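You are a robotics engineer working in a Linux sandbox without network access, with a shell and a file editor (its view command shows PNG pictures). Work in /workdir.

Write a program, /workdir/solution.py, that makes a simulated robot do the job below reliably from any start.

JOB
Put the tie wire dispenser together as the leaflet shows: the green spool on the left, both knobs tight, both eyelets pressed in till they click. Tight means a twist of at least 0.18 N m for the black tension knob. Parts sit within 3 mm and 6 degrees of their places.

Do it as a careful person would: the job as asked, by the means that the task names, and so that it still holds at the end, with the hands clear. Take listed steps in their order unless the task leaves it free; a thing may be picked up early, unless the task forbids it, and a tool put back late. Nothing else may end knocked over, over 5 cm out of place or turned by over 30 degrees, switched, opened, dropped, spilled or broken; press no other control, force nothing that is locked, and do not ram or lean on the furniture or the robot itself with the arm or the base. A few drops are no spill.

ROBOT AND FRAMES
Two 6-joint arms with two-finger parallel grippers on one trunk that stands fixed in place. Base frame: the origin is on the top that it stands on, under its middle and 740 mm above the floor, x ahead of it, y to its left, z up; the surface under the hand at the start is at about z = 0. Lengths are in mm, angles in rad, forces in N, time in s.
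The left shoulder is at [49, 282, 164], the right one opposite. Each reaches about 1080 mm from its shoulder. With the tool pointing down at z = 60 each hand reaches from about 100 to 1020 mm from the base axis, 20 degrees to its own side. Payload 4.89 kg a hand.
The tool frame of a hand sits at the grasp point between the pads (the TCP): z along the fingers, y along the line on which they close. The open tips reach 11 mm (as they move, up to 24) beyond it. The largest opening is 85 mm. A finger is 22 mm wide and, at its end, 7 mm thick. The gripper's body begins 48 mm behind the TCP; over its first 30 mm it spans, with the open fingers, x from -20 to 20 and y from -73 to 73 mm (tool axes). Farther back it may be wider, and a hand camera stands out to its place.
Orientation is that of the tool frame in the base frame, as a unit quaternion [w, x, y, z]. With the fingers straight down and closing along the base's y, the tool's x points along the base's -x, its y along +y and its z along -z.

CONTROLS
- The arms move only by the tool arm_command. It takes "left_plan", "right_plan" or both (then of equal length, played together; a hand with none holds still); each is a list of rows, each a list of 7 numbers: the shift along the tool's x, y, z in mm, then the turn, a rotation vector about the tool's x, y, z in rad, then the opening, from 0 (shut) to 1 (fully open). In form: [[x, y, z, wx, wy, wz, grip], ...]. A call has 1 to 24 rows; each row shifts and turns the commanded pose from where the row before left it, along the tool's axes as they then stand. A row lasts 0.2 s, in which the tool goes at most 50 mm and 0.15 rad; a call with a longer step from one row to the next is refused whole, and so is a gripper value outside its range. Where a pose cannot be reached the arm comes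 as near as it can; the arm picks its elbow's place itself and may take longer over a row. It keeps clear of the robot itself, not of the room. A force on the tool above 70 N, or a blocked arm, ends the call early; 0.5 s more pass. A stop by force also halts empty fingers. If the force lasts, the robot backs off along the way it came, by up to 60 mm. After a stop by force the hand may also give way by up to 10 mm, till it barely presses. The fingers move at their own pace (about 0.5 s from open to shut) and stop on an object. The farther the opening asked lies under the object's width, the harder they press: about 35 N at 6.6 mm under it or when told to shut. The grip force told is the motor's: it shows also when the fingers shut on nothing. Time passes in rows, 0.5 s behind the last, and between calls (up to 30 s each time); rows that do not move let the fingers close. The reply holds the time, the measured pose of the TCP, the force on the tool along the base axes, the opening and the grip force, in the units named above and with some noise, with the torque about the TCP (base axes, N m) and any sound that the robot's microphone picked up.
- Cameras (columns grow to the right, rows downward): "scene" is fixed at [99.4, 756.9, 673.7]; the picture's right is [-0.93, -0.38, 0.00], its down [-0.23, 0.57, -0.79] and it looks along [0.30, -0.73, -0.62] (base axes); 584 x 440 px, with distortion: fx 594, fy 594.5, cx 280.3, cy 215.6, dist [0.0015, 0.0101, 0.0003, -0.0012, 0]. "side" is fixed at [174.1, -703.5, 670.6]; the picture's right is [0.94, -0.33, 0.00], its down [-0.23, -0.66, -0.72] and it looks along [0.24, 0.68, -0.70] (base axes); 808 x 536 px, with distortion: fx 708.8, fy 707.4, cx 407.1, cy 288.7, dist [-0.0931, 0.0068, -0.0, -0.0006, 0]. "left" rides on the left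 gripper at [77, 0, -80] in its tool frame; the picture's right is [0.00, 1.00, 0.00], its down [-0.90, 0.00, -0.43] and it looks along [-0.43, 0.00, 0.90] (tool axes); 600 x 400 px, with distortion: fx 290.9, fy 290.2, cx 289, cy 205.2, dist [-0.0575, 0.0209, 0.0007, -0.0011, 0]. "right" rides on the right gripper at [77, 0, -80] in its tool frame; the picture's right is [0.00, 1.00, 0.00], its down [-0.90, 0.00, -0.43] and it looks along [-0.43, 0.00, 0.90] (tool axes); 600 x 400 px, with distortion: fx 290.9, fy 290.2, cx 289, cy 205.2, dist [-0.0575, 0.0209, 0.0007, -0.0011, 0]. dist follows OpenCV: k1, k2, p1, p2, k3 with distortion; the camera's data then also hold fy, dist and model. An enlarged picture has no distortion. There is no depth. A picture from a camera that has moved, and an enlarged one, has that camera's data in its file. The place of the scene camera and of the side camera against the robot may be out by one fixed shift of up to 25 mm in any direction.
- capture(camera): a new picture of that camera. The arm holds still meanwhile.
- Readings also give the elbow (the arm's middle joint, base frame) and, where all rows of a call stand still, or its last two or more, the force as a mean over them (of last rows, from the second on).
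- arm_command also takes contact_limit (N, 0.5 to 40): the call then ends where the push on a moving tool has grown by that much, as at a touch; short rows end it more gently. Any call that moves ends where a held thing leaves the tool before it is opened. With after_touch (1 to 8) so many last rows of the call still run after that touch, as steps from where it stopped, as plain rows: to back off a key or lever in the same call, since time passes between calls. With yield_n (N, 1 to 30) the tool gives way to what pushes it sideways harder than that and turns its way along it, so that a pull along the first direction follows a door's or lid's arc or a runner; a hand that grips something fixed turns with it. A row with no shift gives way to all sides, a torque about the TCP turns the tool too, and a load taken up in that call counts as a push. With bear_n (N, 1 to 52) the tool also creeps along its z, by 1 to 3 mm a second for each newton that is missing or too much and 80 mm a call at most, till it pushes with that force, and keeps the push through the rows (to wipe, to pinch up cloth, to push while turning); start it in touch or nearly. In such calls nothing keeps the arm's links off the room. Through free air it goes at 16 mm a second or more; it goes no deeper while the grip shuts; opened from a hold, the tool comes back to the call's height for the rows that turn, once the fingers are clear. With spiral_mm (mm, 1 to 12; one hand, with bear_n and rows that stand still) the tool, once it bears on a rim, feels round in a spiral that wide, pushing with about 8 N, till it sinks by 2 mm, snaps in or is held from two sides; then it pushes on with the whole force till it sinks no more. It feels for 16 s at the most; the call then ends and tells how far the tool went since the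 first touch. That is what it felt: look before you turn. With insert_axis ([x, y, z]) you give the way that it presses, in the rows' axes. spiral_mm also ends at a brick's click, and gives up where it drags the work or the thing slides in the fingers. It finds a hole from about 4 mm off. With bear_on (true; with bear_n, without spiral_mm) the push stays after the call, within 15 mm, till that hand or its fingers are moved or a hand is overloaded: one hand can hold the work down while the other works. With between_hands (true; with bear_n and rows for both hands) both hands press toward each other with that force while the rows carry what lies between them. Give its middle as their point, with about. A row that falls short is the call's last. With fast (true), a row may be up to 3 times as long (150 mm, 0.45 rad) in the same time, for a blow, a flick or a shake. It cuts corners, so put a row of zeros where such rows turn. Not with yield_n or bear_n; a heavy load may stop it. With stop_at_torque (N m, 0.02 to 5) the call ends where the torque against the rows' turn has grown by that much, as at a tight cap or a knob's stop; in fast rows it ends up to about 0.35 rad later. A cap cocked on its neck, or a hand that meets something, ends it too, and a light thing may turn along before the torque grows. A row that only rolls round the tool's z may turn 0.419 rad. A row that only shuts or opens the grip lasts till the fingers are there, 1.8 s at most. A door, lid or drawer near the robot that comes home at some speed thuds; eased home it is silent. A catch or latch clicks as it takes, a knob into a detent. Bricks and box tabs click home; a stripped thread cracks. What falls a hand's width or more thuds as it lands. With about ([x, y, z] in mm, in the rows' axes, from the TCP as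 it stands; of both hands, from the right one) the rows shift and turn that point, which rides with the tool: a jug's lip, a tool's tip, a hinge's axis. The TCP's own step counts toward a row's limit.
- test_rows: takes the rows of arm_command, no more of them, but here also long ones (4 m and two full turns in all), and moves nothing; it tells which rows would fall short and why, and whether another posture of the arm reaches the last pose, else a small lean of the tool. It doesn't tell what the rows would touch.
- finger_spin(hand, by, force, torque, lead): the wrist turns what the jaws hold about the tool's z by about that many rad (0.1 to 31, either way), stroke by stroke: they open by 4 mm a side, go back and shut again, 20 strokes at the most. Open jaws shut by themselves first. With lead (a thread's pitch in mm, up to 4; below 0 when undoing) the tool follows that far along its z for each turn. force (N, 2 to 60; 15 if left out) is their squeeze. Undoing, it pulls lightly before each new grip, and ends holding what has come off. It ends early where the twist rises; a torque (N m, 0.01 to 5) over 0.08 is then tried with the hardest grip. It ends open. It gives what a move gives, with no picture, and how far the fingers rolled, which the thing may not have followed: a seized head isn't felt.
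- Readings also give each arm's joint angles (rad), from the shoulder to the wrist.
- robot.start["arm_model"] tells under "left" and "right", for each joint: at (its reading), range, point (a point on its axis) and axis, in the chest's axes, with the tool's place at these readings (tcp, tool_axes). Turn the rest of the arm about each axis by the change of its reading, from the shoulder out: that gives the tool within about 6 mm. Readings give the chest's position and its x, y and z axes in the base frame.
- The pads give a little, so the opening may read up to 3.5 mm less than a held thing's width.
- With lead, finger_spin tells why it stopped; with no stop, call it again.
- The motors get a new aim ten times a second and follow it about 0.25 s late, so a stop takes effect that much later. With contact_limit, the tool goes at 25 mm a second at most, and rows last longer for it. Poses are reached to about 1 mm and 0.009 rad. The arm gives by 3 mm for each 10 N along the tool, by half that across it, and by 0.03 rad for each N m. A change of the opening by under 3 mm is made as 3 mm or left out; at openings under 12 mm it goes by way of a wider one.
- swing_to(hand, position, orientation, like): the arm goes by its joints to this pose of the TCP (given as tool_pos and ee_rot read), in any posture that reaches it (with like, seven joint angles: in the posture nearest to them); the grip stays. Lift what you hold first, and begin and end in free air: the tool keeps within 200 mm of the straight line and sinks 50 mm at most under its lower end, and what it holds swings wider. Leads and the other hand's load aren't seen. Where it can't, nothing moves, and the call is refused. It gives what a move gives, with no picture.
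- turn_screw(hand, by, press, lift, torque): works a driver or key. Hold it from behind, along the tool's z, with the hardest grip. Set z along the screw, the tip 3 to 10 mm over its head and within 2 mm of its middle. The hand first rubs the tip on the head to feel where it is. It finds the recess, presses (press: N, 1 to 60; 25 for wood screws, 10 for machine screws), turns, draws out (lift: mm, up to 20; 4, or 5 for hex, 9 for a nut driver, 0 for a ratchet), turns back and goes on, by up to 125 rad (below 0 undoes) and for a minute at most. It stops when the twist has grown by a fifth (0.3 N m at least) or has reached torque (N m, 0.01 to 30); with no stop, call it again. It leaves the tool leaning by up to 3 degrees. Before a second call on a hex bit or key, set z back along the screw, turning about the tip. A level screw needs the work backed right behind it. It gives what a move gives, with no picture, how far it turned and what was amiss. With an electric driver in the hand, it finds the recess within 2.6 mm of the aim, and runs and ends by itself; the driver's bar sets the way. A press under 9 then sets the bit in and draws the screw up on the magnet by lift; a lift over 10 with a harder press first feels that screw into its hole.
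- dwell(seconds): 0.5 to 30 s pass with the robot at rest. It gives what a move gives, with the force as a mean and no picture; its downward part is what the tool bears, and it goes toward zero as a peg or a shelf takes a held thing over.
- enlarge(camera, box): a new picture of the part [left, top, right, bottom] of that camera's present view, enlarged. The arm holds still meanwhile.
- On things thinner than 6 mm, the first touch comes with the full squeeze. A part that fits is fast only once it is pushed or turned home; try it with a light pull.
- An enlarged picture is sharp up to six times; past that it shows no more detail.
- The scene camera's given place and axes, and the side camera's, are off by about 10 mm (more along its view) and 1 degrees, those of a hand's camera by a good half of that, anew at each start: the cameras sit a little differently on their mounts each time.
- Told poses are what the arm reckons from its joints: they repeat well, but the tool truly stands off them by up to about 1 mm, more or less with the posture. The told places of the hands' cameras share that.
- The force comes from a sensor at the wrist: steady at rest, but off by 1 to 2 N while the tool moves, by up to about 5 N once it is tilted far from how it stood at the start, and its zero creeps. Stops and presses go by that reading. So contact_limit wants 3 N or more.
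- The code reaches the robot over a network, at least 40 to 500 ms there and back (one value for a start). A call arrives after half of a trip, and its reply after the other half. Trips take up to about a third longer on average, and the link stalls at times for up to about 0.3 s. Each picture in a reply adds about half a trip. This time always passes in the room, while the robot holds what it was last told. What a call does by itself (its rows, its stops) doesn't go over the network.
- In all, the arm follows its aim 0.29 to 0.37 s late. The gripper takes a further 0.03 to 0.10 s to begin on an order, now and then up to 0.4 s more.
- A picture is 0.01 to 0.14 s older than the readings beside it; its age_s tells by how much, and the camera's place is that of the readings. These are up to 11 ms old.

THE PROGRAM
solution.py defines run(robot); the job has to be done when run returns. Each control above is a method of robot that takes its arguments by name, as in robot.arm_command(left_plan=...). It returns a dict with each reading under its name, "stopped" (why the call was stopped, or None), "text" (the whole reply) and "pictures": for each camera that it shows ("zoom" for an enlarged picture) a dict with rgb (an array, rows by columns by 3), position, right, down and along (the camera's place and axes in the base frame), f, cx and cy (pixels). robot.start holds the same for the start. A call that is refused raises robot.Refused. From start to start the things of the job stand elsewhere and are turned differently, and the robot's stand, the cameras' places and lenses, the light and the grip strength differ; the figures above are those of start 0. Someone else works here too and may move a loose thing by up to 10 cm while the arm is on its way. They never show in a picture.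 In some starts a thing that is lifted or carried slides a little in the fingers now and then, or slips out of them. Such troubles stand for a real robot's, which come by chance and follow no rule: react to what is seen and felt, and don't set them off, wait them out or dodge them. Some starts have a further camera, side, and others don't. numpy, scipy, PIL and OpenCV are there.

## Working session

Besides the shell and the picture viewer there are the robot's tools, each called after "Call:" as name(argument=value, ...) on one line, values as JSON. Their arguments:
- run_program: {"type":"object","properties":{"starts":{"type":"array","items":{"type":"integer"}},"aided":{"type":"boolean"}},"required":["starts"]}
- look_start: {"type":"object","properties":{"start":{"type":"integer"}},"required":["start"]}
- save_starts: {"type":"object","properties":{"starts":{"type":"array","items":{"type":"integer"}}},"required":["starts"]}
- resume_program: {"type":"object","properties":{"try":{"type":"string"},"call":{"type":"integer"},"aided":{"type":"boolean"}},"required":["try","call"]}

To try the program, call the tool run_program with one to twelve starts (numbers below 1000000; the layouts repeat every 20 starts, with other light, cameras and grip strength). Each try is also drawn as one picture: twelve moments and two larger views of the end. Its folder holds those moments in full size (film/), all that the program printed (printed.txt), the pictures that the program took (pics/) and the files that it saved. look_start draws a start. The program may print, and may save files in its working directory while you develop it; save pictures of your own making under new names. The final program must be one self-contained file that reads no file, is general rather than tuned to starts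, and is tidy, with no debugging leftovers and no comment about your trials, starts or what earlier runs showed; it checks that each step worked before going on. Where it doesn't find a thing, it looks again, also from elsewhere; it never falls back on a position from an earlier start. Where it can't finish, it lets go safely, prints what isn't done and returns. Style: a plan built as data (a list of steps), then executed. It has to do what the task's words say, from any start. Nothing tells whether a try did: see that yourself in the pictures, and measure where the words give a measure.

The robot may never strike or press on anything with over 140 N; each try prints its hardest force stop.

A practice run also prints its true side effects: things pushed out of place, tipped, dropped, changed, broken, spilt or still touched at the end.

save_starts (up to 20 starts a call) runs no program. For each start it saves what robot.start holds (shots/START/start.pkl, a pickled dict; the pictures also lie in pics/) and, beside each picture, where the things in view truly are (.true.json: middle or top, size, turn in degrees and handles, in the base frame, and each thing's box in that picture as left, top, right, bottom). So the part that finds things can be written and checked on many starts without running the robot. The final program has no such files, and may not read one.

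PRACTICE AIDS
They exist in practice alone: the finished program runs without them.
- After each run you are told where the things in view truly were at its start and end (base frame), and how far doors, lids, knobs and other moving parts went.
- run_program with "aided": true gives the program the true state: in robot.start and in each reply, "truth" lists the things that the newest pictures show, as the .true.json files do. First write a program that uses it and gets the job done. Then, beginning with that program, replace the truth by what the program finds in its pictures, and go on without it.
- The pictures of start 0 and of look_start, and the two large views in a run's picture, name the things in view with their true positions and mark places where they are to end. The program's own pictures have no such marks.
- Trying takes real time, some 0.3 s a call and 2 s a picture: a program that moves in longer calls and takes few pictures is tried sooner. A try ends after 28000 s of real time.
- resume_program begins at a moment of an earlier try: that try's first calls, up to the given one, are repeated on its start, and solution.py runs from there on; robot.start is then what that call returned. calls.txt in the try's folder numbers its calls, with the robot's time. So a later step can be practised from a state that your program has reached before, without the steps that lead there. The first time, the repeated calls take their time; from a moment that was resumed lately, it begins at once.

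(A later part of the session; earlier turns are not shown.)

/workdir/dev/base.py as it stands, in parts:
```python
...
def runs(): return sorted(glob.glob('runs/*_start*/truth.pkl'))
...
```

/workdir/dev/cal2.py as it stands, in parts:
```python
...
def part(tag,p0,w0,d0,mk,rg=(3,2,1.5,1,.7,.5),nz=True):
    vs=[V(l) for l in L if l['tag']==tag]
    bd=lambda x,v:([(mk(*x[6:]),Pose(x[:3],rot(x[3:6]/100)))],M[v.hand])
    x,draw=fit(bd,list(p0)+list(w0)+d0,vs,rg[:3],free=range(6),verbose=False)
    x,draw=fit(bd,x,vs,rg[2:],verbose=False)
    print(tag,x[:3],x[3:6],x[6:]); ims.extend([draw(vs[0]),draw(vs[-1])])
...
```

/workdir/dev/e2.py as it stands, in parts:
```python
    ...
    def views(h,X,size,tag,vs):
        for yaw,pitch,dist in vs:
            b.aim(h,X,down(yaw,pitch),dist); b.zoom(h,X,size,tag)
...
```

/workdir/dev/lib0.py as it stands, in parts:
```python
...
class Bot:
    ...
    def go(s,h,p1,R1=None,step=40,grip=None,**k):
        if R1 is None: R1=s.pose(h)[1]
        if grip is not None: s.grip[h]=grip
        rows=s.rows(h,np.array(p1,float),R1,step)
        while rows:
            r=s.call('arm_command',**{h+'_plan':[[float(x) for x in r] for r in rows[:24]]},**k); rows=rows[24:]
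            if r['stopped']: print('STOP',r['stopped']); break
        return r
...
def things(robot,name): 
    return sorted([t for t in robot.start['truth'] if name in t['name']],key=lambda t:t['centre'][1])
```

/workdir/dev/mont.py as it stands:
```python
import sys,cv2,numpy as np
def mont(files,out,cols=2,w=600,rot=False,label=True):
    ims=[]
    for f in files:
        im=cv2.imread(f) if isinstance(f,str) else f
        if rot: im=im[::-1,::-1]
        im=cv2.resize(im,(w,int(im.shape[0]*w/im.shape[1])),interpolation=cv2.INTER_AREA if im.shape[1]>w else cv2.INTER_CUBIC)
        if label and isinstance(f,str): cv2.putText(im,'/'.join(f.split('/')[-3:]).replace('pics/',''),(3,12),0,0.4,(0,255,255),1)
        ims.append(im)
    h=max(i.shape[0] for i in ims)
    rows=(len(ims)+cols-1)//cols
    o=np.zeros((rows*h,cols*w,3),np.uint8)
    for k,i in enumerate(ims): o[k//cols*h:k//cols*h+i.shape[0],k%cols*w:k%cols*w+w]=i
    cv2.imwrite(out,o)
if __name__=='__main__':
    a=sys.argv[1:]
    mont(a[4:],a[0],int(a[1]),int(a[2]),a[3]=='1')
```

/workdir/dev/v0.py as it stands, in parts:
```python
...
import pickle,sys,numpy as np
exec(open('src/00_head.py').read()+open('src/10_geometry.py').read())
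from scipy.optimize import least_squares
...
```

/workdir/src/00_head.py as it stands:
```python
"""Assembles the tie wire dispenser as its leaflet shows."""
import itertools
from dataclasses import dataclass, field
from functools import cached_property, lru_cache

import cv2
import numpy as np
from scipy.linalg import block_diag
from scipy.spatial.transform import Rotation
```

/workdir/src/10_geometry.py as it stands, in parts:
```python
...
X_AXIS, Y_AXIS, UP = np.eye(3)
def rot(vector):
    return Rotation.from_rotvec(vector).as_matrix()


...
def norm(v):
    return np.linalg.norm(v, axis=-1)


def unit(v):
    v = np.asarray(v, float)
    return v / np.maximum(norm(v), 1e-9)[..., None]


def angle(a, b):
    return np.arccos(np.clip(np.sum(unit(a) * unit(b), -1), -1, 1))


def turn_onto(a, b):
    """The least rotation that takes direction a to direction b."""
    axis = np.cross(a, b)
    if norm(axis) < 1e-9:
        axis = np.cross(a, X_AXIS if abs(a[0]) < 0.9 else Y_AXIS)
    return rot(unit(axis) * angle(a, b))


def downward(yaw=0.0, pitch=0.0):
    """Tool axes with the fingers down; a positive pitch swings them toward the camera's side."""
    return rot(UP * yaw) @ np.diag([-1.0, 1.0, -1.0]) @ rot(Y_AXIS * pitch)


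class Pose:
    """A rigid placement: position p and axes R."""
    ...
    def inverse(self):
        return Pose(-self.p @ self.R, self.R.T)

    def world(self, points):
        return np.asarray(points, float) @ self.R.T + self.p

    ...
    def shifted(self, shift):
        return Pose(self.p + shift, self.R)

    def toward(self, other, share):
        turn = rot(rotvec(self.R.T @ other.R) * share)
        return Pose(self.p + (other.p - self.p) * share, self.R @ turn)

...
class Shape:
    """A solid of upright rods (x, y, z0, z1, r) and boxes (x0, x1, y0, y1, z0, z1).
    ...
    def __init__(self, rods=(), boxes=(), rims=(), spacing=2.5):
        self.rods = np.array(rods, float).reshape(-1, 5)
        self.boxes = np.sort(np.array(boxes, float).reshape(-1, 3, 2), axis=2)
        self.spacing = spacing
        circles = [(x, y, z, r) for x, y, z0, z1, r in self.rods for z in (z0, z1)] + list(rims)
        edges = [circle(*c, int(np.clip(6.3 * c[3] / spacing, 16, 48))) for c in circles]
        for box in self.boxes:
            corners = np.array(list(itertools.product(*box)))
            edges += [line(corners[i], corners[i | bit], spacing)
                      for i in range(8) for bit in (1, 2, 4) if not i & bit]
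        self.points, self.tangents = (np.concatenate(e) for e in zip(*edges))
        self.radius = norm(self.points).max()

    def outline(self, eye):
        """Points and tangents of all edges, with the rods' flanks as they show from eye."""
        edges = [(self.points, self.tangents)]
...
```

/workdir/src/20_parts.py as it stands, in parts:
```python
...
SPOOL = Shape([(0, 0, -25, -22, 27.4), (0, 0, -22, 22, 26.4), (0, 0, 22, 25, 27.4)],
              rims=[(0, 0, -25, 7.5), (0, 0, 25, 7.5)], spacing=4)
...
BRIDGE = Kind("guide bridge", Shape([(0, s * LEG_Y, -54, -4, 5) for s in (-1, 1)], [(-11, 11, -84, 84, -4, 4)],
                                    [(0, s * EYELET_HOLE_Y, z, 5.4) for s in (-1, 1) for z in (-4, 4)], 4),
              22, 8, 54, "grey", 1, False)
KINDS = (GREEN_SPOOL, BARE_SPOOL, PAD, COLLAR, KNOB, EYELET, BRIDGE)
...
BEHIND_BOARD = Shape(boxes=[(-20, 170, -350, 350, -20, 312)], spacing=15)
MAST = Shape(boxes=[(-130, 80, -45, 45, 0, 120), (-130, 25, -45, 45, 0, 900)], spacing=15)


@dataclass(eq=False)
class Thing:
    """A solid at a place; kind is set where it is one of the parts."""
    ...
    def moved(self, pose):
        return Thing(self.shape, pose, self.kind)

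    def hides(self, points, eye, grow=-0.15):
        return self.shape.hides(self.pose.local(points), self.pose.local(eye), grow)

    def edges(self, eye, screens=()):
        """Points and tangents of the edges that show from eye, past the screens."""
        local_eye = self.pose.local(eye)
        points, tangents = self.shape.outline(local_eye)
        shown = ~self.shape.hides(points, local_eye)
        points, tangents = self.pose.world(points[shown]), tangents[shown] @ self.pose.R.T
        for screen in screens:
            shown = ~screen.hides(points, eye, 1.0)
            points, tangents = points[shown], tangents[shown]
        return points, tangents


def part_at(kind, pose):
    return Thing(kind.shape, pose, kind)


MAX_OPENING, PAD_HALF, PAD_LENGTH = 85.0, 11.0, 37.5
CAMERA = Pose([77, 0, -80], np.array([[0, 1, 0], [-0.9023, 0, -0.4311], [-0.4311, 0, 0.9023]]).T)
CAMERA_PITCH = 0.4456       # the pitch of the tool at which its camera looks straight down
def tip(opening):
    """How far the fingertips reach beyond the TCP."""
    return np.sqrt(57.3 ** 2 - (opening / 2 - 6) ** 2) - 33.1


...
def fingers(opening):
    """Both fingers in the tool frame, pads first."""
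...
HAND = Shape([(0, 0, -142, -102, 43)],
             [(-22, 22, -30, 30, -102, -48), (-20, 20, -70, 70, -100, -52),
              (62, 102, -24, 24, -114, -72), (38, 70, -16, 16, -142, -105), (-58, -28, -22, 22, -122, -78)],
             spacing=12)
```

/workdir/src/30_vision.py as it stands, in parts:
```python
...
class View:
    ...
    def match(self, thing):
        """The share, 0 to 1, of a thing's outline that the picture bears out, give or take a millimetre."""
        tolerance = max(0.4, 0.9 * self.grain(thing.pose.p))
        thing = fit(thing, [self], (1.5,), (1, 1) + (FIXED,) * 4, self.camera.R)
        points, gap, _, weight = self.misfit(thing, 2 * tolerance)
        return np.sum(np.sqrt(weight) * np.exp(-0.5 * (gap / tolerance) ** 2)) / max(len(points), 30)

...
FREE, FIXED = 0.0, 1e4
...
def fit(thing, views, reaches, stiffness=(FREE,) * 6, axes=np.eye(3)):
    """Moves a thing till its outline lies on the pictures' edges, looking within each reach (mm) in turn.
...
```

View /workdir/v/a.png

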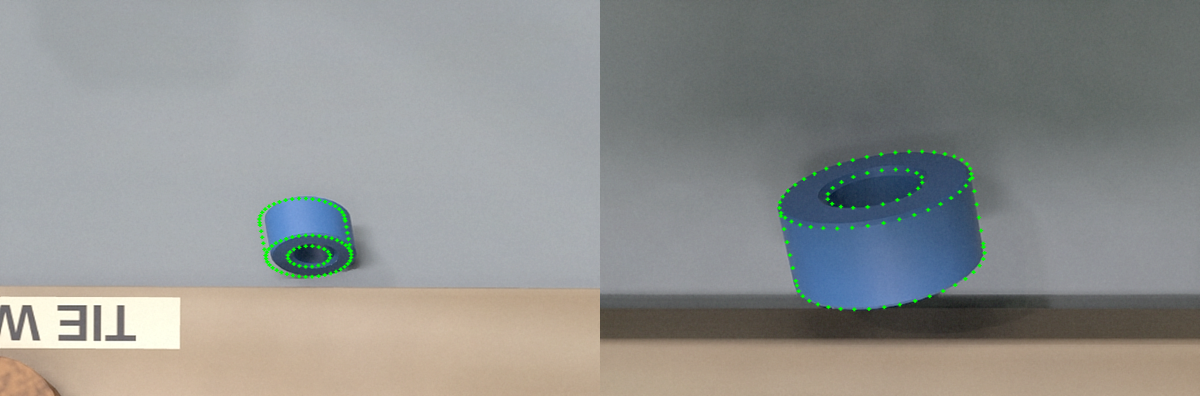

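```bash
cd /workdir && python - <<'EOF'
s=open('src/30_vision.py').read()
s=s.replace("thing = fit(thing, [self], (1.5,), (1, 1) + (FIXED,) * 4, self.camera.R)","thing = fit(thing, [self], (4 * tolerance,), (1, 1) + (FIXED,) * 4, self.camera.R)")
open('src/30_vision.py','w').write(s)
s=open('src/10_geometry.py').read()
s=s.replace('''        self.radius = norm(self.points).max()
''','''        self.radius = norm(self.points).max()
        ends = np.concatenate([self.boxes[:, :, 0], self.boxes[:, :, 1], self.points])
        self.middle, self.half = (ends.max(0) + ends.min(0)) / 2, np.ptp(ends, axis=0) / 2
''')
s=s.rstrip()+'\n'
open('src/10_geometry.py','w').write(s)
s=open('src/20_parts.py').read()
s=s.replace('''MAST = Shape(boxes=[(-130, 80, -45, 45, 0, 120), (-130, 25, -45, 45, 0, 900)], spacing=15)''','''MAST = Shape(boxes=[(-130, 80, -45, 45, 0, 120), (-130, 25, -45, 45, 0, 900)], spacing=15)
TABLE = Shape(boxes=[(-400, 900, -1200, 1200, -100, 0)], spacing=900)
WALL = Shape(boxes=[(780, 1100, -1200, 1200, 0, 1500)], spacing=900)''')
s=s.replace('''    def edges(self, eye, screens=()):''','''    @cached_property
    def points(self):
        return self.pose.world(self.shape.points)

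    @cached_property
    def middle(self):
        return self.pose.world(self.shape.middle)

    def distance(self, points, enough=np.inf):
        """Signed distances of points from the solid; those over enough may be given too small."""
        local = self.pose.local(points)
        result = (np.abs(local - self.shape.middle) - self.shape.half).max(-1)
        near = result < enough
        if near.any():
            result[near] = self.shape.distance(local[near])
        return result

    def gap(self, other, enough):
        """The distance from another thing, up to enough."""
        if norm(self.middle - other.middle) - norm(self.shape.half) - norm(other.shape.half) > enough:
            return enough
        return min(self.distance(other.points, enough).min(), other.distance(self.points, enough).min(), enough)

    def edges(self, eye, screens=()):''')
s=s.replace("MAX_OPENING, PAD_HALF","MAX_OPENING, PAD_HALF").lstrip('\n')
open('src/20_parts.py','w').write('\n\n'+s)
EOF
cat > src/40_arm.py <<'EOF'


# ---------------------------------------------------------------------------
# The arms, and keeping them clear of things
# ---------------------------------------------------------------------------
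SHOULDER = np.array([60.0, -420.0, 164.0])      # on the right arm's base axis
UPPER_ARM, FOREARM, WRIST_SIDE, WRIST_AHEAD, TOOL_LENGTH = 425.0, 392.0, 134.0, 100.0, 242.0
JOINT_LOW, JOINT_HIGH = np.array([(-1.7, 2.4), (-1.4, 1.7), (0.4, 2.78), (-1.0, 4.5), (0.4, 2.74), (-2.95, 2.95)]).T
# From the base to the flange: each link's radius and the number of balls that stand for it.
LINKS = ((80, 3), (68, 3), (55, 8), (62, 3), (45, 8), (48, 3), (48, 3), (46, 3))
BALL_LINK = np.repeat(np.arange(len(LINKS)), [count for _, count in LINKS])
BALL_SHARE = np.concatenate([np.linspace(0, 1, count) for _, count in LINKS])[:, None]
BALL_RADIUS = np.array(LINKS)[BALL_LINK, 0]
FINGER_MARGIN, HAND_MARGIN, LINK_MARGIN, TRAVEL_SLACK = 1.2, 5.0, 10.0, 15.0
ROW_SHIFT, ROW_TURN, ROW_ROLL = 45.0, 0.135, 0.41


class Arm:
    """An arm's kinematics, elbow up. The last joint counts as a roll about the tool's z."""

    def __init__(self, side):
        self.side, self.mirror = side, np.array([1.0, -side, 1.0])

    def mirrored(self, pose):
        return Pose(pose.p * self.mirror, pose.R * self.mirror * self.mirror[:, None])

    def joints(self, pose, leeway=0.0):
        """The joint angles that give the pose; None if it is out of reach."""
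        pose = self.mirrored(pose)
        wrist = pose.p - TOOL_LENGTH * pose.z - SHOULDER
        radius = np.hypot(wrist[0], wrist[1])
        if radius < WRIST_SIDE + 20 - 100 * leeway:
            return None
        swing = np.arctan2(wrist[1], wrist[0]) - np.arcsin(WRIST_SIDE / radius)
        out = np.array([np.cos(swing), np.sin(swing), 0])
        bend = np.arccos(np.clip(pose.z[1] * out[0] - pose.z[0] * out[1], -1, 1))
        lean = np.arctan2(-pose.z @ out, -pose.z[2])
        ahead = np.cos(lean) * out - np.sin(lean) * UP
        a, b = (wrist - WRIST_AHEAD * ahead) @ out, wrist[2] - WRIST_AHEAD * ahead[2]
        elbow = np.arccos(np.clip((a * a + b * b - UPPER_ARM ** 2 - FOREARM ** 2) / (2 * UPPER_ARM * FOREARM), -1, 1))
        lift = np.arctan2(a, b) - np.arctan2(FOREARM * np.sin(elbow), UPPER_ARM + FOREARM * np.cos(elbow))
        roll = np.arctan2(ahead @ pose.R[:, 1], -ahead @ pose.R[:, 0])
        q = np.array([swing, lift, elbow, lift + elbow - lean, bend, -self.side * roll])
        return q if np.all((q > JOINT_LOW - leeway) & (q < JOINT_HIGH + leeway)) else None

    def chain(self, q):
        """The tool's pose at these joint angles, and the middles of the balls that stand for the links."""
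        out, aside = np.array([(np.cos(q[0]), np.sin(q[0]), 0), (-np.sin(q[0]), np.cos(q[0]), 0)])
        upper, fore, raised = (np.sin(a) * out + np.cos(a) * UP for a in (q[1], q[1] + q[2], q[1] + q[2] - q[3]))
        ahead = np.cross(aside, raised)
        z = np.cos(q[4]) * aside - np.sin(q[4]) * raised
        axes = np.column_stack([-ahead, np.cross(ahead, z), z]) @ rot(UP * -self.side * q[5])
        nodes = SHOULDER + np.cumsum([-120 * UP, 120 * UP, 138 * aside, UPPER_ARM * upper, -131 * aside,
                                      FOREARM * fore, 127 * aside, WRIST_AHEAD * ahead, 100 * z], axis=0)
        balls = nodes[BALL_LINK] * (1 - BALL_SHARE) + nodes[BALL_LINK + 1] * BALL_SHARE
        return self.mirrored(Pose(nodes[-2] + TOOL_LENGTH * z, axes)), balls * self.mirror


def hand_at(pose, opening, load=None):
    """Fingers, hand and what they hold, as things."""
    bodies = [Thing(fingers(round(opening)), pose), Thing(HAND, pose)]
    return bodies + ([load.moved(pose @ load.pose)] if load else [])


def straight(start, goal, step=ROW_SHIFT, turn=ROW_TURN):
    """Poses on the straight way to the goal, a row apart."""
    distance, bend = start.gap(goal)
    count = int(max(distance / step, bend / turn)) + 1
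    return [start.toward(goal, (i + 1) / count) for i in range(count)]


class Space:
    """What an arm has to keep clear of: things, itself, and the balls of the other arm."""

    def __init__(self, arm, things, other_balls):
        self.arm, self.things, self.other_balls = arm, things, other_balls

    def slack(self, pose, opening, load=None, leeway=0.0):
        """How much room the arm has beyond its margins, up to TRAVEL_SLACK."""
        q = self.arm.joints(pose, leeway)
        if q is None:
            return -np.inf
        balls = self.arm.chain(q)[1]
        moving, wrist, trunk = BALL_LINK >= 2, BALL_LINK >= 6, BALL_LINK <= 2
        between = norm(balls[:, None] - np.vstack([balls, self.other_balls])) - BALL_RADIUS[:, None]
        between -= np.tile(BALL_RADIUS, 2)
        gaps = [between[moving, len(balls):].min(), between[wrist, :trunk.sum()].min()]
        gaps += [(thing.distance(balls[moving], 90) - BALL_RADIUS[moving]).min() for thing in self.things]
        near = np.concatenate([BALL_LINK <= 4, BALL_LINK >= 0])
        centres, radii = np.vstack([balls, self.other_balls])[near], np.tile(BALL_RADIUS, 2)[near]
        bodies = hand_at(pose, opening, load)
        gaps += [(body.distance(centres, 110) - radii).min() for body in bodies]
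        return min(TRAVEL_SLACK, min(gaps) - LINK_MARGIN,
                   *(body.gap(thing, TRAVEL_SLACK + margin + 1) - margin
                     for body, margin in zip(bodies, (FINGER_MARGIN, HAND_MARGIN, 0)) for thing in self.things))

    def swing(self, start, goal):
        """Poses, a row apart, by which the joints turn evenly from start to goal; None if either is out of reach."""
        first, last = self.arm.joints(start, 0.1), self.arm.joints(goal, 0.1)
        if first is None or last is None:
            return None
        shares = np.linspace(0, 1, 13)
        poses = [self.arm.chain(first + (last - first) * share)[0] for share in shares]
        rows = np.cumsum([0] + [np.max(np.divide(a.gap(b), (0.9 * ROW_SHIFT, 0.95 * ROW_TURN))) + 1e-6
                                for a, b in zip(poses, poses[1:])])
        return [self.arm.chain(first + (last - first) * share)[0]
                for share in np.interp(np.linspace(0, rows[-1], int(rows[-1]) + 2), rows, shares)]

    def routes(self, start, goal, opening, load):
        """Clear ways to the goal, the lowest first: straight up, across, straight down."""
        def slack(pose, carried=None):
            return self.slack(pose, opening, carried, 0.1)

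        ends = [slack(start), slack(goal)]
        levels = [level for level in range(60, 480, 35) if level > min(start.p[2], goal.p[2]) + 15]
        for wanted, level in itertools.product((TRAVEL_SLACK, 5, min(0, *ends) - 2), [0] + levels):
            tops = [pose.shifted(UP * max(level - pose.p[2], 0)) for pose in (start, goal)]
            across = self.swing(*tops)
            if across and all(slack(pose, load) >= wanted for pose in [tops[1]] + across):
                up, down = straight(start, tops[0], 30), straight(tops[1], goal, 30)
                if all(slack(pose) > min(end, 0) - 1 for leg, end in zip((up, down), ends) for pose in leg):
                    yield (up if level > start.p[2] else []) + across + ([tops[1]] + down if level > goal.p[2] else [])
EOF
cat > src/45_planning.py <<'EOF'


# ---------------------------------------------------------------------------
# Choosing grips and poses
# ---------------------------------------------------------------------------
MAX_LEAN = np.radians(62)       # of the tool from straight down
APPROACH = 60.0                 # from where the hand takes its last look to where it grips
YAWS = np.arange(24) * np.pi / 12
NEXT_FACE = {"bottom": "side", "side": "top"}


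@dataclass(frozen=True, eq=False)
class Grip:
    """A way to hold a part: from which face, tilted by how much about the closing line, and the part in the tool."""
    face: str
    tilt: float
    width: float
    held: Pose
    cost: float

    def tool(self, part_pose):
        return part_pose @ self.held.inverse()


@dataclass(eq=False)
class Goal:
    """Poses, any of which will do for a part; how high over them it comes free, and how far it may be dropped."""
    poses: list
    entry: float
    drop: float
    cost: float = 0.0
    roll: float = None      # of the wrist, if one is wished


@dataclass(eq=False)
class Placing:
    """A pose chosen from a goal, and how high over it the part is let go."""
    goal: Goal
    pose: Pose
    drop: float
    cost: float


@dataclass(eq=False)
class Pick:
    """How a hand takes a part, and where it brings it; with no goal it passes it to the other hand."""
    hand: object
    part: Thing
    grip: Grip
    opening: float
    goal: Goal
    cost: float


def grips_across(face, frame, width, height, tilt, sideways, depths, cost=0.0):
    """Grips, the best first, on a body whose height runs along the frame's z and whose width along its y."""
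    axes = downward(0, tilt).T
    touching = np.linspace(-height / 2, height / 2, 41)[:, None] * axes[:, 2]
    errors = np.array([(0.7, 0, 0), (-0.7, 0, 0), (0, 0, 0.7)])[:, None]
    grips = []
    for x, depth in itertools.product(sideways, depths):
        points = touching + [x, 0, -depth] + errors
        on_pad = (np.abs(points[..., 0]) < PAD_HALF) & (points[..., 2] < 0) & (points[..., 2] > -PAD_LENGTH)
        cover = on_pad.mean(1).min() * height
        if cover > max(3.8, 0.3 * height):
            thinness = max(0, 1 - cover / min(0.8 * height, 26)) + 0.4 * max(0, 1 - (depth + cover / 2) / 6)
            grips.append(Grip(face, tilt, width, Pose([x, 0, tip(width) - depth], axes) @ frame.inverse(),
                              cost + 3 * thinness + 0.02 * abs(x) + 0.005 * depth))
    return sorted(grips, key=lambda grip: grip.cost)


@lru_cache(None)
def grip_families(kind):
    """All grips on a kind of part, grouped by how the part is turned in the tool."""
    if kind is BRIDGE:
        faces = [("top", 0, 22, 8), ("side", 1, 8, 22), ("side", -1, 8, 22), ("bottom", 2, 22, 8)]
        families = [grips_across(face, Pose([0, station, 0], rot(Y_AXIS * quarters * np.pi / 2) @ rot(UP * np.pi / 2)),
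                                 width, height, tilt, [0], (8, 6, 4, 2.5, 1, -1), (station / 40) ** 2)
                    for face, quarters, width, height in faces for station in (0, -25, 25, -45, 45)
                    for tilt in np.radians([0, -20, 20, -40, 40])]
    else:
        flush = kind.height / 2 - 1.5
        families = [grips_across("top", Pose(), kind.width, kind.height, np.radians(degrees),
                                 (0, -4, 4, -6.5, 6.5, -8.5, 8.5) if degrees else [0],
                                 (12, 7, 2, -4, -9) if kind.shape is SPOOL else
                                 flush + np.array([0, -1, -2, -3] + [1.5, 3, 5] * (degrees != 0)))
                    for degrees in range(-165, 181, 15) if abs(degrees) <= 90 or not kind.reversible]
    return [family for family in families if family]


def same_placements(part):
    """The poses that the part's symmetry makes one and the same."""
    if part.kind is BRIDGE:
        return [part.pose @ Pose(R=rot(UP * yaw)) for yaw in (0, np.pi)]
    axis = part.pose.z
    axes = rot(UP * np.arctan2(axis[1], axis[0])) @ rot(Y_AXIS * angle(axis, UP))
    flips = (0, np.pi) if part.kind.reversible else (0,)
    return [Pose(part.pose.p, axes @ rot(Y_AXIS * flip) @ rot(UP * yaw)) for flip in flips for yaw in YAWS]


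def awkwardness(arm, tool, roll=0.0):
    """A cost for how the arm stands at this pose; infinite where it can't."""
    lean = np.arccos(np.clip(-tool.z[2], -1, 1))
    q = arm.joints(tool) if lean < MAX_LEAN else None
    if q is None:
        return np.inf
    return 1.5 * lean ** 2 + 0.08 * (q[5] - roll) ** 2 + 8 * max(0, q[2] - 2.55) + 3 * max(0, abs(q[0]) - 1.1)


def cheapest(options, work_out):
    """The cheapest result of work_out over (least cost, *arguments) options, trying as few as it can."""
    best = None
    for least, *arguments in sorted(options, key=lambda option: option[0]):
        if least > (best.cost - 0.05 if best else 1e3):
            break
        result = work_out(least, *arguments)
        if result and (best is None or result.cost < best.cost):
            best = result
    return best


def plan_placing(space, grip, goal):
    """The best way to bring a part, so held, straight down to the goal; None if there is none."""
    def work_out(cost, pose):
        def slack(rise):
            tool = grip.tool(pose).shifted(UP * rise)
            return min(space.slack(tool, opening) for opening in (grip.width, grip.width + 14))

        if any(slack(rise) < 0 for rise in np.linspace(goal.drop, goal.entry + 30, 4)):
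            return None
        drop = goal.drop
        while drop > 0 and slack(max(drop - 3, 0)) >= 0:
            drop = max(drop - 3, 0)
        return Placing(goal, pose, drop, cost + 0.02 * drop + 0.15 * max(0, 6 - slack(drop + 6)))

    weight = 1 if goal.roll is None else 5
    return cheapest([(weight * awkwardness(space.arm, grip.tool(pose), goal.roll or 0), pose) for pose in goal.poses],
                    work_out)


def fingertip_gaps(space, tools, openings, spread):
    """For each pose of the tool, the least gap of its fingertips if they come down that far off to any side."""
    tips = np.vstack([shape.points[shape.points[:, 2] > tip(opening) - 7]
                      for opening in openings for shape in [fingers(round(opening))]])
    points = np.array([tool.world(tips) for tool in tools])[:, None]
    points = points + spread * np.array([X_AXIS, -X_AXIS, Y_AXIS, -Y_AXIS])[:, None]
    return np.min([thing.distance(points, 5).min((1, 2)) for thing in space.things
                   if thing.distance(tools[0].p[None], 90)[0] < 90] + [np.full(len(tools), 5)], axis=0)


def clear_grip(space, part, family):
    """The best grip of a family for which there is room, with the opening to come in with and the cost."""
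    tools = [grip.tool(part.pose) for grip in family]
    options = []
    for play, spread, cost in ((18, 5, 0), (14, 1.5, 0.8), (8, 0.5, 2)):
        opening = family[0].width + play
        gaps = fingertip_gaps(space, tools, (family[0].width, opening), spread)
        options += [(grip.cost + cost, grip, tool, opening)
                    for grip, tool, gap in zip(family, tools, gaps) if gap >= FINGER_MARGIN][:2]
    for cost, grip, tool, opening in sorted(options, key=lambda option: option[0]):
        if (min(body.gap(part, 3) for body in hand_at(tool, opening)) > 2.5 and space.slack(tool, grip.width) >= 0
                and all(space.slack(tool.shifted(-tool.z * back), opening) >= 0 for back in (0, 20, 40, APPROACH))
                and space.slack(tool.shifted(UP * 40), grip.width) >= 0):
            return grip, opening, cost
    return None


def plan_pick(spaces, part, goals_for):
    """The best way for one of the hands to take the part; None if there is none.

    spaces gives each hand's space and cost; goals_for(grip) where a grip could bring the part, and at what cost.
    """
    @lru_cache(None)
    def can_reach(hand, grip, goal):
        return plan_placing(spaces[hand][0], grip, goal) if goal else passing_grip(grip)

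    def work_out(least, hand, family, pose, goal):
        found = clear_grip(spaces[hand][0], part.moved(pose), family)
        if found is None or not can_reach(hand, found[0], goal):
            return None
        grip, opening, cost = found
        return Pick(hand, part.moved(pose), grip, opening, goal, least - family[0].cost + cost)

    options = []
    for family, pose in itertools.product(grip_families(part.kind), same_placements(part)):
        for hand, (space, hand_cost) in spaces.items():
            least = hand_cost + family[0].cost + awkwardness(space.arm, family[0].tool(pose))
            options += [(least + cost, hand, family, pose, goal) for goal, cost in goals_for(family[0])]
    return cheapest(options, work_out)


def passing_grip(giving):
    """The grip in which the other hand can take the bridge over, with the bridge in that hand; None if none."""
    giver = hand_at(giving.held.inverse(), giving.width + 12)
    options = []
    for family in grip_families(BRIDGE):
        if family[0].tilt == 0 and family[0].face == NEXT_FACE.get(giving.face):
            for yaw in (0, np.pi):
                grip = replace(family[0], held=family[0].held @ Pose(R=rot(UP * yaw)))
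                tool = grip.held.inverse()
                if all(a.gap(b, 8) > 6 for back in (0, 30) for opening in (grip.width, grip.width + 18)
                       for a in hand_at(tool.shifted(-tool.z * back), opening) for b in giver):
                    options.append(grip)
    return min(options, key=lambda grip: grip.cost, default=None)


def plan_passing(giver_space, taker_space, giving, taking):
    """A pose in the air at which both hands can hold the bridge; None if there is none."""
    level = turn_onto(unit(giving.held.inverse().z + taking.held.inverse().z), -UP)
    poses = [Pose([x, y, 250], rot(UP * yaw) @ level) for x in (300, 370) for y in (-150, 0, 150) for yaw in YAWS]

    def work_out(cost, pose):
        given, taken = giving.tool(pose), taking.tool(pose)
        load = part_at(BRIDGE, giving.held)
        giver_balls = giver_space.arm.chain(giver_space.arm.joints(given))[1]
        shared = Space(taker_space.arm, taker_space.things, giver_balls)
        if all(giver_space.slack(given.shifted(-given.z * back), 40, load) >= TRAVEL_SLACK
               and shared.slack(taken.shifted(-taken.z * back), 40) >= 5 for back in (0, APPROACH + 20)):
            return Placing(None, pose, 0, cost)
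        return None

    return cheapest([(awkwardness(giver_space.arm, giving.tool(pose)) + awkwardness(taker_space.arm, taking.tool(pose)),
                      pose) for pose in poses], work_out)


def aimed(point, distance, axes):
    """The pose of the tool, with these axes, whose camera looks at the point from that distance."""
    return Pose(point - axes @ (CAMERA.p + CAMERA.z * distance), axes)


def plan_look(space, present, target, distance, earlier):
    """A nearby pose from which the camera sees the target, and from another side than in the earlier views."""
    def work_out(cost, tool):
        eye = tool.world(CAMERA.p)
        if space.slack(tool, MAX_OPENING) < TRAVEL_SLACK:
            return None
        hidden = np.any([thing.hides(target.points, eye, -2) for thing in space.things], axis=0).mean()
        return Placing(None, tool, 0, cost + 8 * hidden)

    point, now = target.pose.p, space.arm.joints(present, 0.1)
    options = []
    for yaw, pitch in itertools.product(YAWS[::2], (-0.25, 0, 0.25, CAMERA_PITCH, 0.7)):
        tool = aimed(point, distance, downward(yaw, pitch))
        q = space.arm.joints(tool)
        if q is not None and all(angle(tool.R @ CAMERA.z, point - view.camera.p) > 0.55 for view in earlier):
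            options.append((np.abs(q - (q if now is None else now)).sum() + awkwardness(space.arm, tool), tool))
    best = cheapest(options, work_out)
    return best and best.pose
EOF
sed -i 's/from dataclasses import dataclass, field/from dataclasses import dataclass, replace/' src/00_head.py
cat > dev/k1.py <<'EOF'
exec(open('dev/base.py').read())
for f in runs()[:2]:
    L,T=load(f); E=[]
    for l in L:
        a=Arm(1 if l['hand']=='left' else -1); P=Pose(l['p'],l['R']); q=a.joints(P,.1); r=np.delete(l['q'],2); r[5]*=-a.side
        if q is None: print('none',r); continue
        E.append(np.r_[np.abs(q-r),a.chain(q)[0].gap(P)])
    print(np.max(E,0)*100)
for K in KINDS: print(K.name,len(grip_families(K)),sum(map(len,grip_families(K))))
EOF
python dev/k1.py
```

```text
[0.22 0.2  0.2  0.17 0.23 0.21 0.   0.  ]
[0.19 0.24 0.12 0.31 0.23 0.3  0.   0.  ]
green spool 13 245
bare spool 13 245
brake pad 13 501
thrust collar 13 592
tension knob 24 1119
guide eyelet 24 1101
guide bridge 100 550
```

```bash
cd /workdir && for s in 6 10 19; do echo == $s; grep -v "^\[{" runs/009_start$s/log.txt | tail -42 | cut -c1-170 | grep -v "^left\|^chest\|^regrip\|^\[" | awk 'NR<=36' ; done | cut -c1-150 | head -90
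```

```text
== 6
-1.66 [-0.02, 0.02, 0.39] [0.2, 0.0, -0.3] 31.6 [172.0, -123.0] None
-1.599 [-0.03, 0.02, 0.34] [0.1, 0.3, 0.0] 31.6 [172.0, -123.0] None
-1.531 [-0.11, 0.11, 0.22] [0.8, 0.3, -0.2] 31.6 [172.0, -123.0] None
-1.471 [0.01, 0.1, 0.18] [0.4, -0.3, 0.5] 31.2 [172.0, -123.0] None
-1.419 [-0.01, 0.06, 0.41] [0.7, 0.5, -0.3] 30.8 [172.0, -123.0] None
-1.36 [0.03, 0.02, 0.67] [0.4, 0.0, -0.3] 31.2 [172.0, -123.0] None
-1.306 [0.04, -0.07, 0.57] [-0.2, -0.3, 0.6] 31.2 [172.0, -123.0] None
-1.243 [-0.13, 0.11, 0.47] [1.2, 0.0, 0.2] 31.6 [172.0, -123.0] None
-1.178 [-0.02, 0.08, 0.44] [0.3, 0.2, 0.4] 31.6 [172.0, -123.0] None
-1.115 [0.0, 0.06, 0.35] [0.7, 0.6, 0.3] 31.6 [172.0, -123.0] None
-1.054 [-0.05, 0.09, 0.27] [0.7, 0.4, 0.2] 31.6 [172.0, -123.0] None
-0.997 [-0.01, 0.08, 0.2] [0.8, 0.0, 0.1] 31.6 [172.0, -123.0] None
-0.932 [-0.05, 0.06, 0.17] [0.9, -1.8, 0.3] 31.2 [172.0, -123.0] None
-0.881 [0.01, 0.01, 0.47] [0.3, 1.2, -0.5] 30.8 [172.0, -123.0] None
-0.824 [-0.04, 0.11, 0.58] [0.9, 0.3, 0.2] 31.2 [172.0, -123.0] None
-0.764 [-0.03, 0.04, 0.54] [0.5, 0.1, 0.1] 31.6 [172.0, -123.0] None
-0.703 [-0.03, -0.03, 0.47] [0.6, 0.3, 0.1] 31.6 [172.0, -123.0] None
-0.641 [0.02, 0.05, 0.39] [0.8, -0.1, -0.3] 31.6 [172.0, -123.0] None
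-0.578 [-0.07, -0.04, 0.33] [-0.7, -1.2, 0.1] 31.6 [172.0, -123.0] None
time: 216.9
right_tool_pos: [351.9, 77.7, 122.5]
right_ee_rot: [-0.001, -0.638, 0.77, -0.001]
right_ft_force: [-0.7, -1.2, 0.1]
right_mean force: [0.09, -0.69, 0.04]
right_ft_torque: [-0.07, -0.04, 0.33]
right_grip_width: 31.6
right_grip_force: 35.1
right_joint angles: [0.806, 0.305, 0.0, 1.815, 2.119, 1.573, -0.578]
right_elbow: [143.0, -322.9, 569.0]
right joints allow a turn about the tool's z of: [3.491, -2.443]
released 218.6 [351.9  77.7 122.5] z [   0.99   -4.36 -999.99] F [0.3, 0.3, -0.2] T [-0.06, 0.05, -0.02] w 46.4 0.1 None 
== 10
gripped 14.3 [287.8 337.8  37.6] z [   0.     -4.   -999.99] F [-0.3, 0.2, 0.6] T [-0.02, -0.04, 0.01] w 42.1 20.0 None 
lifted 15.8 [286.5 338.1 180. ] z [  -2.     -4.   -999.99] F [0.2, 0.2, -0.5] T [-0.02, 0.03, -0.02] w 42.1 20.5 None 
above 23.7 [402.   77.8 137.1] z [    0.     0. -1000.] F [-0.1, -0.2, -0.1] T [0.04, -0.01, -0.01] w 42.1 20.2 None 
down 28.3 [401.9  77.6  65. ] z [    0.     0. -1000.] F [-1.0, 0.3, -0.3] T [-0.02, -0.09, 0.01] w 42.1 20.5 None 
released 29.5 [401.9  77.6  64.9] z [    0.     0. -1000.] F [-0.7, 0.1, -0.3] T [-0.01, -0.09, 0.0] w 50.0 0.2 None 
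gripped 42.1 [471.9 397.7  64.7] z [   2.      6.   -999.98] F [0.1, 1.2, -0.2] T [-0.15, 0.01, 0.03] w 54.3 23.0 None 
lifted 43.5 [471.5 398.1 179.4] z [  -2.     -4.   -999.99] F [0.2, -0.1, -4.1] T [0.01, 0.02, -0.01] w 54.3 22.4 None 
above 51.2 [402.5  78.1 163.6] z [  -1.98    4.01 -999.99] F [-0.1, 0.1, -4.3] T [-0.01, -0.02, 0.0] w 54.3 22.8 None 
STOP stopped in row 20 (left hand): the force on the tool changed by as much as was asked; the commanded pose now lies on the row's line, as far along
down 56.1 [402.3  77.6  89.8] z [  -2.      4.   -999.99] F [-0.1, 0.1, -2.7] T [-0.03, -0.03, 0.0] w 54.3 22.2 stopped in row 20 (left hand): the for
released 57.3 [402.3  77.6  89.9] z [  -2.      4.   -999.99] F [-0.1, 0.2, -0.3] T [-0.03, -0.02, 0.0] w 64.0 0.1 None 
gripped 70.0 [293.5 429.8  45.9] z [   6.      2.   -999.98] F [-0.2, 0.3, -0.1] T [-0.04, -0.01, 0.01] w 25.9 18.9 None 
lifted 71.7 [293.2 430.1 180. ] z [  -4.     -2.   -999.99] F [-0.8, 0.3, -0.7] T [-0.05, -0.1, -0.01] w 25.9 17.3 None 
above 79.9 [401.9  77.5 139.4] z [    2.    -2. -1000.] F [-0.2, -0.6, -0.3] T [0.09, -0.03, 0.0] w 25.9 18.3 None 
STOP stopped in row 7 (left hand): the force on the tool changed by as much as was asked; the commanded pose now lies on the row's line, as far along 
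down 82.2 [402.8  77.4 121.2] z [    2.    -2. -1000.] F [-0.2, -0.2, 0.0] T [0.02, -0.06, 0.0] w 25.9 18.7 stopped in row 7 (left hand): the force on
released 83.4 [402.8  77.4 121.2] z [    2.    -2. -1000.] F [-0.3, -0.3, -0.4] T [0.04, -0.04, 0.01] w 35.9 0.2 None 
gripped 97.8 [ 262.  -179.2   40.4] z [    0.     0. -1000.] F [0.0, -0.1, 0.4] T [0.02, 0.02, 0.0] w 31.6 17.6 None 
lifted 99.3 [ 261.5 -179.4  180.6] z [    0.     0. -1000.] F [-0.1, 0.1, -0.1] T [-0.01, -0.01, -0.02] w 31.6 18.1 None 
above 107.0 [402.2  77.5 140.2] z [    0.     0. -1000.] F [0.3, -0.1, -0.2] T [0.01, 0.05, -0.01] w 31.6 18.2 None 
STOP stopped in row 3 (right hand): the force on the tool changed by as much as was asked; the commanded pose now lies on the row's line, as far along
down 108.5 [401.9  77.9 135.1] z [    0.     2. -1000.] F [0.5, 0.5, 0.4] T [0.03, 0.05, 0.03] w 31.6 17.8 stopped in row 3 (right hand): the force on
turn 110.9 [402.3  78.  134.5] z [  -4.47    0.23 -999.99] F [-4.1, 1.7, 7.4] T [-0.04, 0.07, 0.03] w 31.6 17.6 None 
spin 161.3 [402.5  78.  131.8] z [   0.73   -5.95 -999.98] F [0.0, -0.1, 0.1] T [0.0, 0.01, -0.01] w 47.5 0.0 None {'fingers rolled': 10.001, 'strokes
spin 201.8 [401.9  78.2 130.2] z [  -9.86  -10.53 -999.9 ] F [0.5, -0.1, -0.2] T [0.0, 0.08, -0.01] w 47.5 0.1 None {'fingers rolled': 10.001, 'stroke
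spin 272.6 [401.9  78.1 126.4] z [  -6.9    -7.24 -999.95] F [0.6, 0.3, -0.2] T [-0.05, 0.08, 0.0] w 47.2 0.0 the twist at the wrist rose to the torqu
 0.0
right_joint angles: [0.745, 0.36, 0.0, 1.724, 2.073, 1.571, 0.414]
right_elbow: [165.0, -313.0, 562.1]
fingers rolled: 15.987
strokes: 8
stopped: the twist at the wrist rose to the torque asked for
released 273.7 [401.9  78.1 126.4] z [  -6.9    -7.24 -999.95] F [0.4, 0.4, -0.1] T [-0.06, 0.06, -0.01] w 47.2 0.1 None 
== 19
STOP stopped in row 4 (right hand): the force on the tool changed by as much as was asked; the commanded pose now lies on the row's line, as far along
down 53.7 [333.6  78.6 115.4] z [    2.83    -0.   -1000.  ] F [-0.4, -0.3, 0.5] T [0.05, -0.03, 0.0] w 17.9 17.3 stopped in row 4 (right hand): the f
bear 55.4 [333.4  78.7 115.2] z [   4.25    1.41 -999.99] F [-0.6, -0.8, 6.8] T [0.01, -0.02, -0.01] w 17.9 17.3 None 
bear 57.1 [333.9  79.1 114.2] z [   4.24    1.41 -999.99] F [-0.7, -1.5, 11.5] T [-0.03, -0.03, 0.01] w 17.9 17.3 None 
bear 58.9 [333.7  79.1 112.4] z [   2.83    2.82 -999.99] F [-1.4, -2.3, 15.7] T [-0.08, 0.04, 0.0] w 17.9 17.4 None 
bear 60.6 [334.   79.1 112.3] z [   1.42    4.24 -999.99] F [-3.4, -1.6, 18.6] T [-0.09, 0.12, 0.01] w 17.9 16.9 None 
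bear 62.3 [333.6  79.1 112.2] z [   1.42    4.24 -999.99] F [-3.0, -1.8, 24.7] T [-0.09, 0.18, 0.0] w 17.9 16.7 None 
bear 64.0 [333.9  79.1 112.1] z [  -1.41    4.24 -999.99] F [-5.4, -4.1, 30.6] T [-0.14, 0.27, 0.01] w 17.9 17.6 None 
ght_grip_force: 17.6
right_joint angles: [0.829, 0.3, 0.0, 1.854, 2.155, 1.567, -0.74]
right_elbow: [139.8, -322.1, 570.0]
right joints allow a turn about the tool's z of: [3.665, -2.269]
released 66.0 [333.7  79.1 112.5] z [  -1.41    4.24 -999.99] F [-0.1, 0.2, -0.4] T [-0.03, -0.03, 0.0] w 30.0 0.0 None 
gripped 78.2 [ 398.7 -347.    47.8] z [   4.01   -1.99 -999.99] F [-0.2, -0.1, 0.0] T [0.01, -0.03, 0.0] w 17.9 17.6 None 
lifted 79.7 [ 398.4 -346.6  180.2] z [   -0.    -2. -1000.] F [0.0, 0.2, -0.7] T [-0.01, -0.01, -0.01] w 17.9 17.3 None 
above 88.2 [332.8 -18.1 124.3] z [   3.99   -4.01 -999.98] F [-0.2, -0.2, -0.4] T [0.03, -0.02, 0.0] w 17.9 18.1 None 
STOP stopped in row 4 (right hand): the force on the tool changed by as much as was asked; the commanded pose now lies on the row's line, as far along
down 89.7 [333.3 -17.7 116.3] z [  -5.99    4.01 -999.97] F [-0.2, -0.2, 0.8] T [0.07, -0.02, 0.0] w 17.9 17.3 stopped in row 4 (right hand): the forc
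step 91.0 [333.3 -17.7 116.2] z [  -5.99    4.01 -999.97] F [-0.3, -0.5, 2.4] T [0.04, -0.03, 0.01] w 17.9 17.1 None 
step 92.5 [333.5 -17.6 116.2] z [  -5.99    4.01 -999.97] F [-0.4, -0.8, 4.7] T [0.03, -0.02, 0.0] w 17.9 17.3 None 
step 93.8 [333.  -17.6 116.1] z [  -3.99    4.01 -999.98] F [-0.1, -0.4, 7.1] T [0.02, -0.05, 0.01] w 17.9 17.8 None 
step 95.1 [333.3 -17.6 116. ] z [  -3.99    4.01 -999.98] F [-0.4, -0.6, 9.9] T [-0.01, -0.03, -0.01] w 17.9 17.0 None 
step 96.4 [333.1 -17.5 115.8] z [  -3.99    4.01 -999.98] F [-0.4, -0.7, 11.7] T [-0.01, -0.05, 0.01] w 17.9 17.8 None 
```

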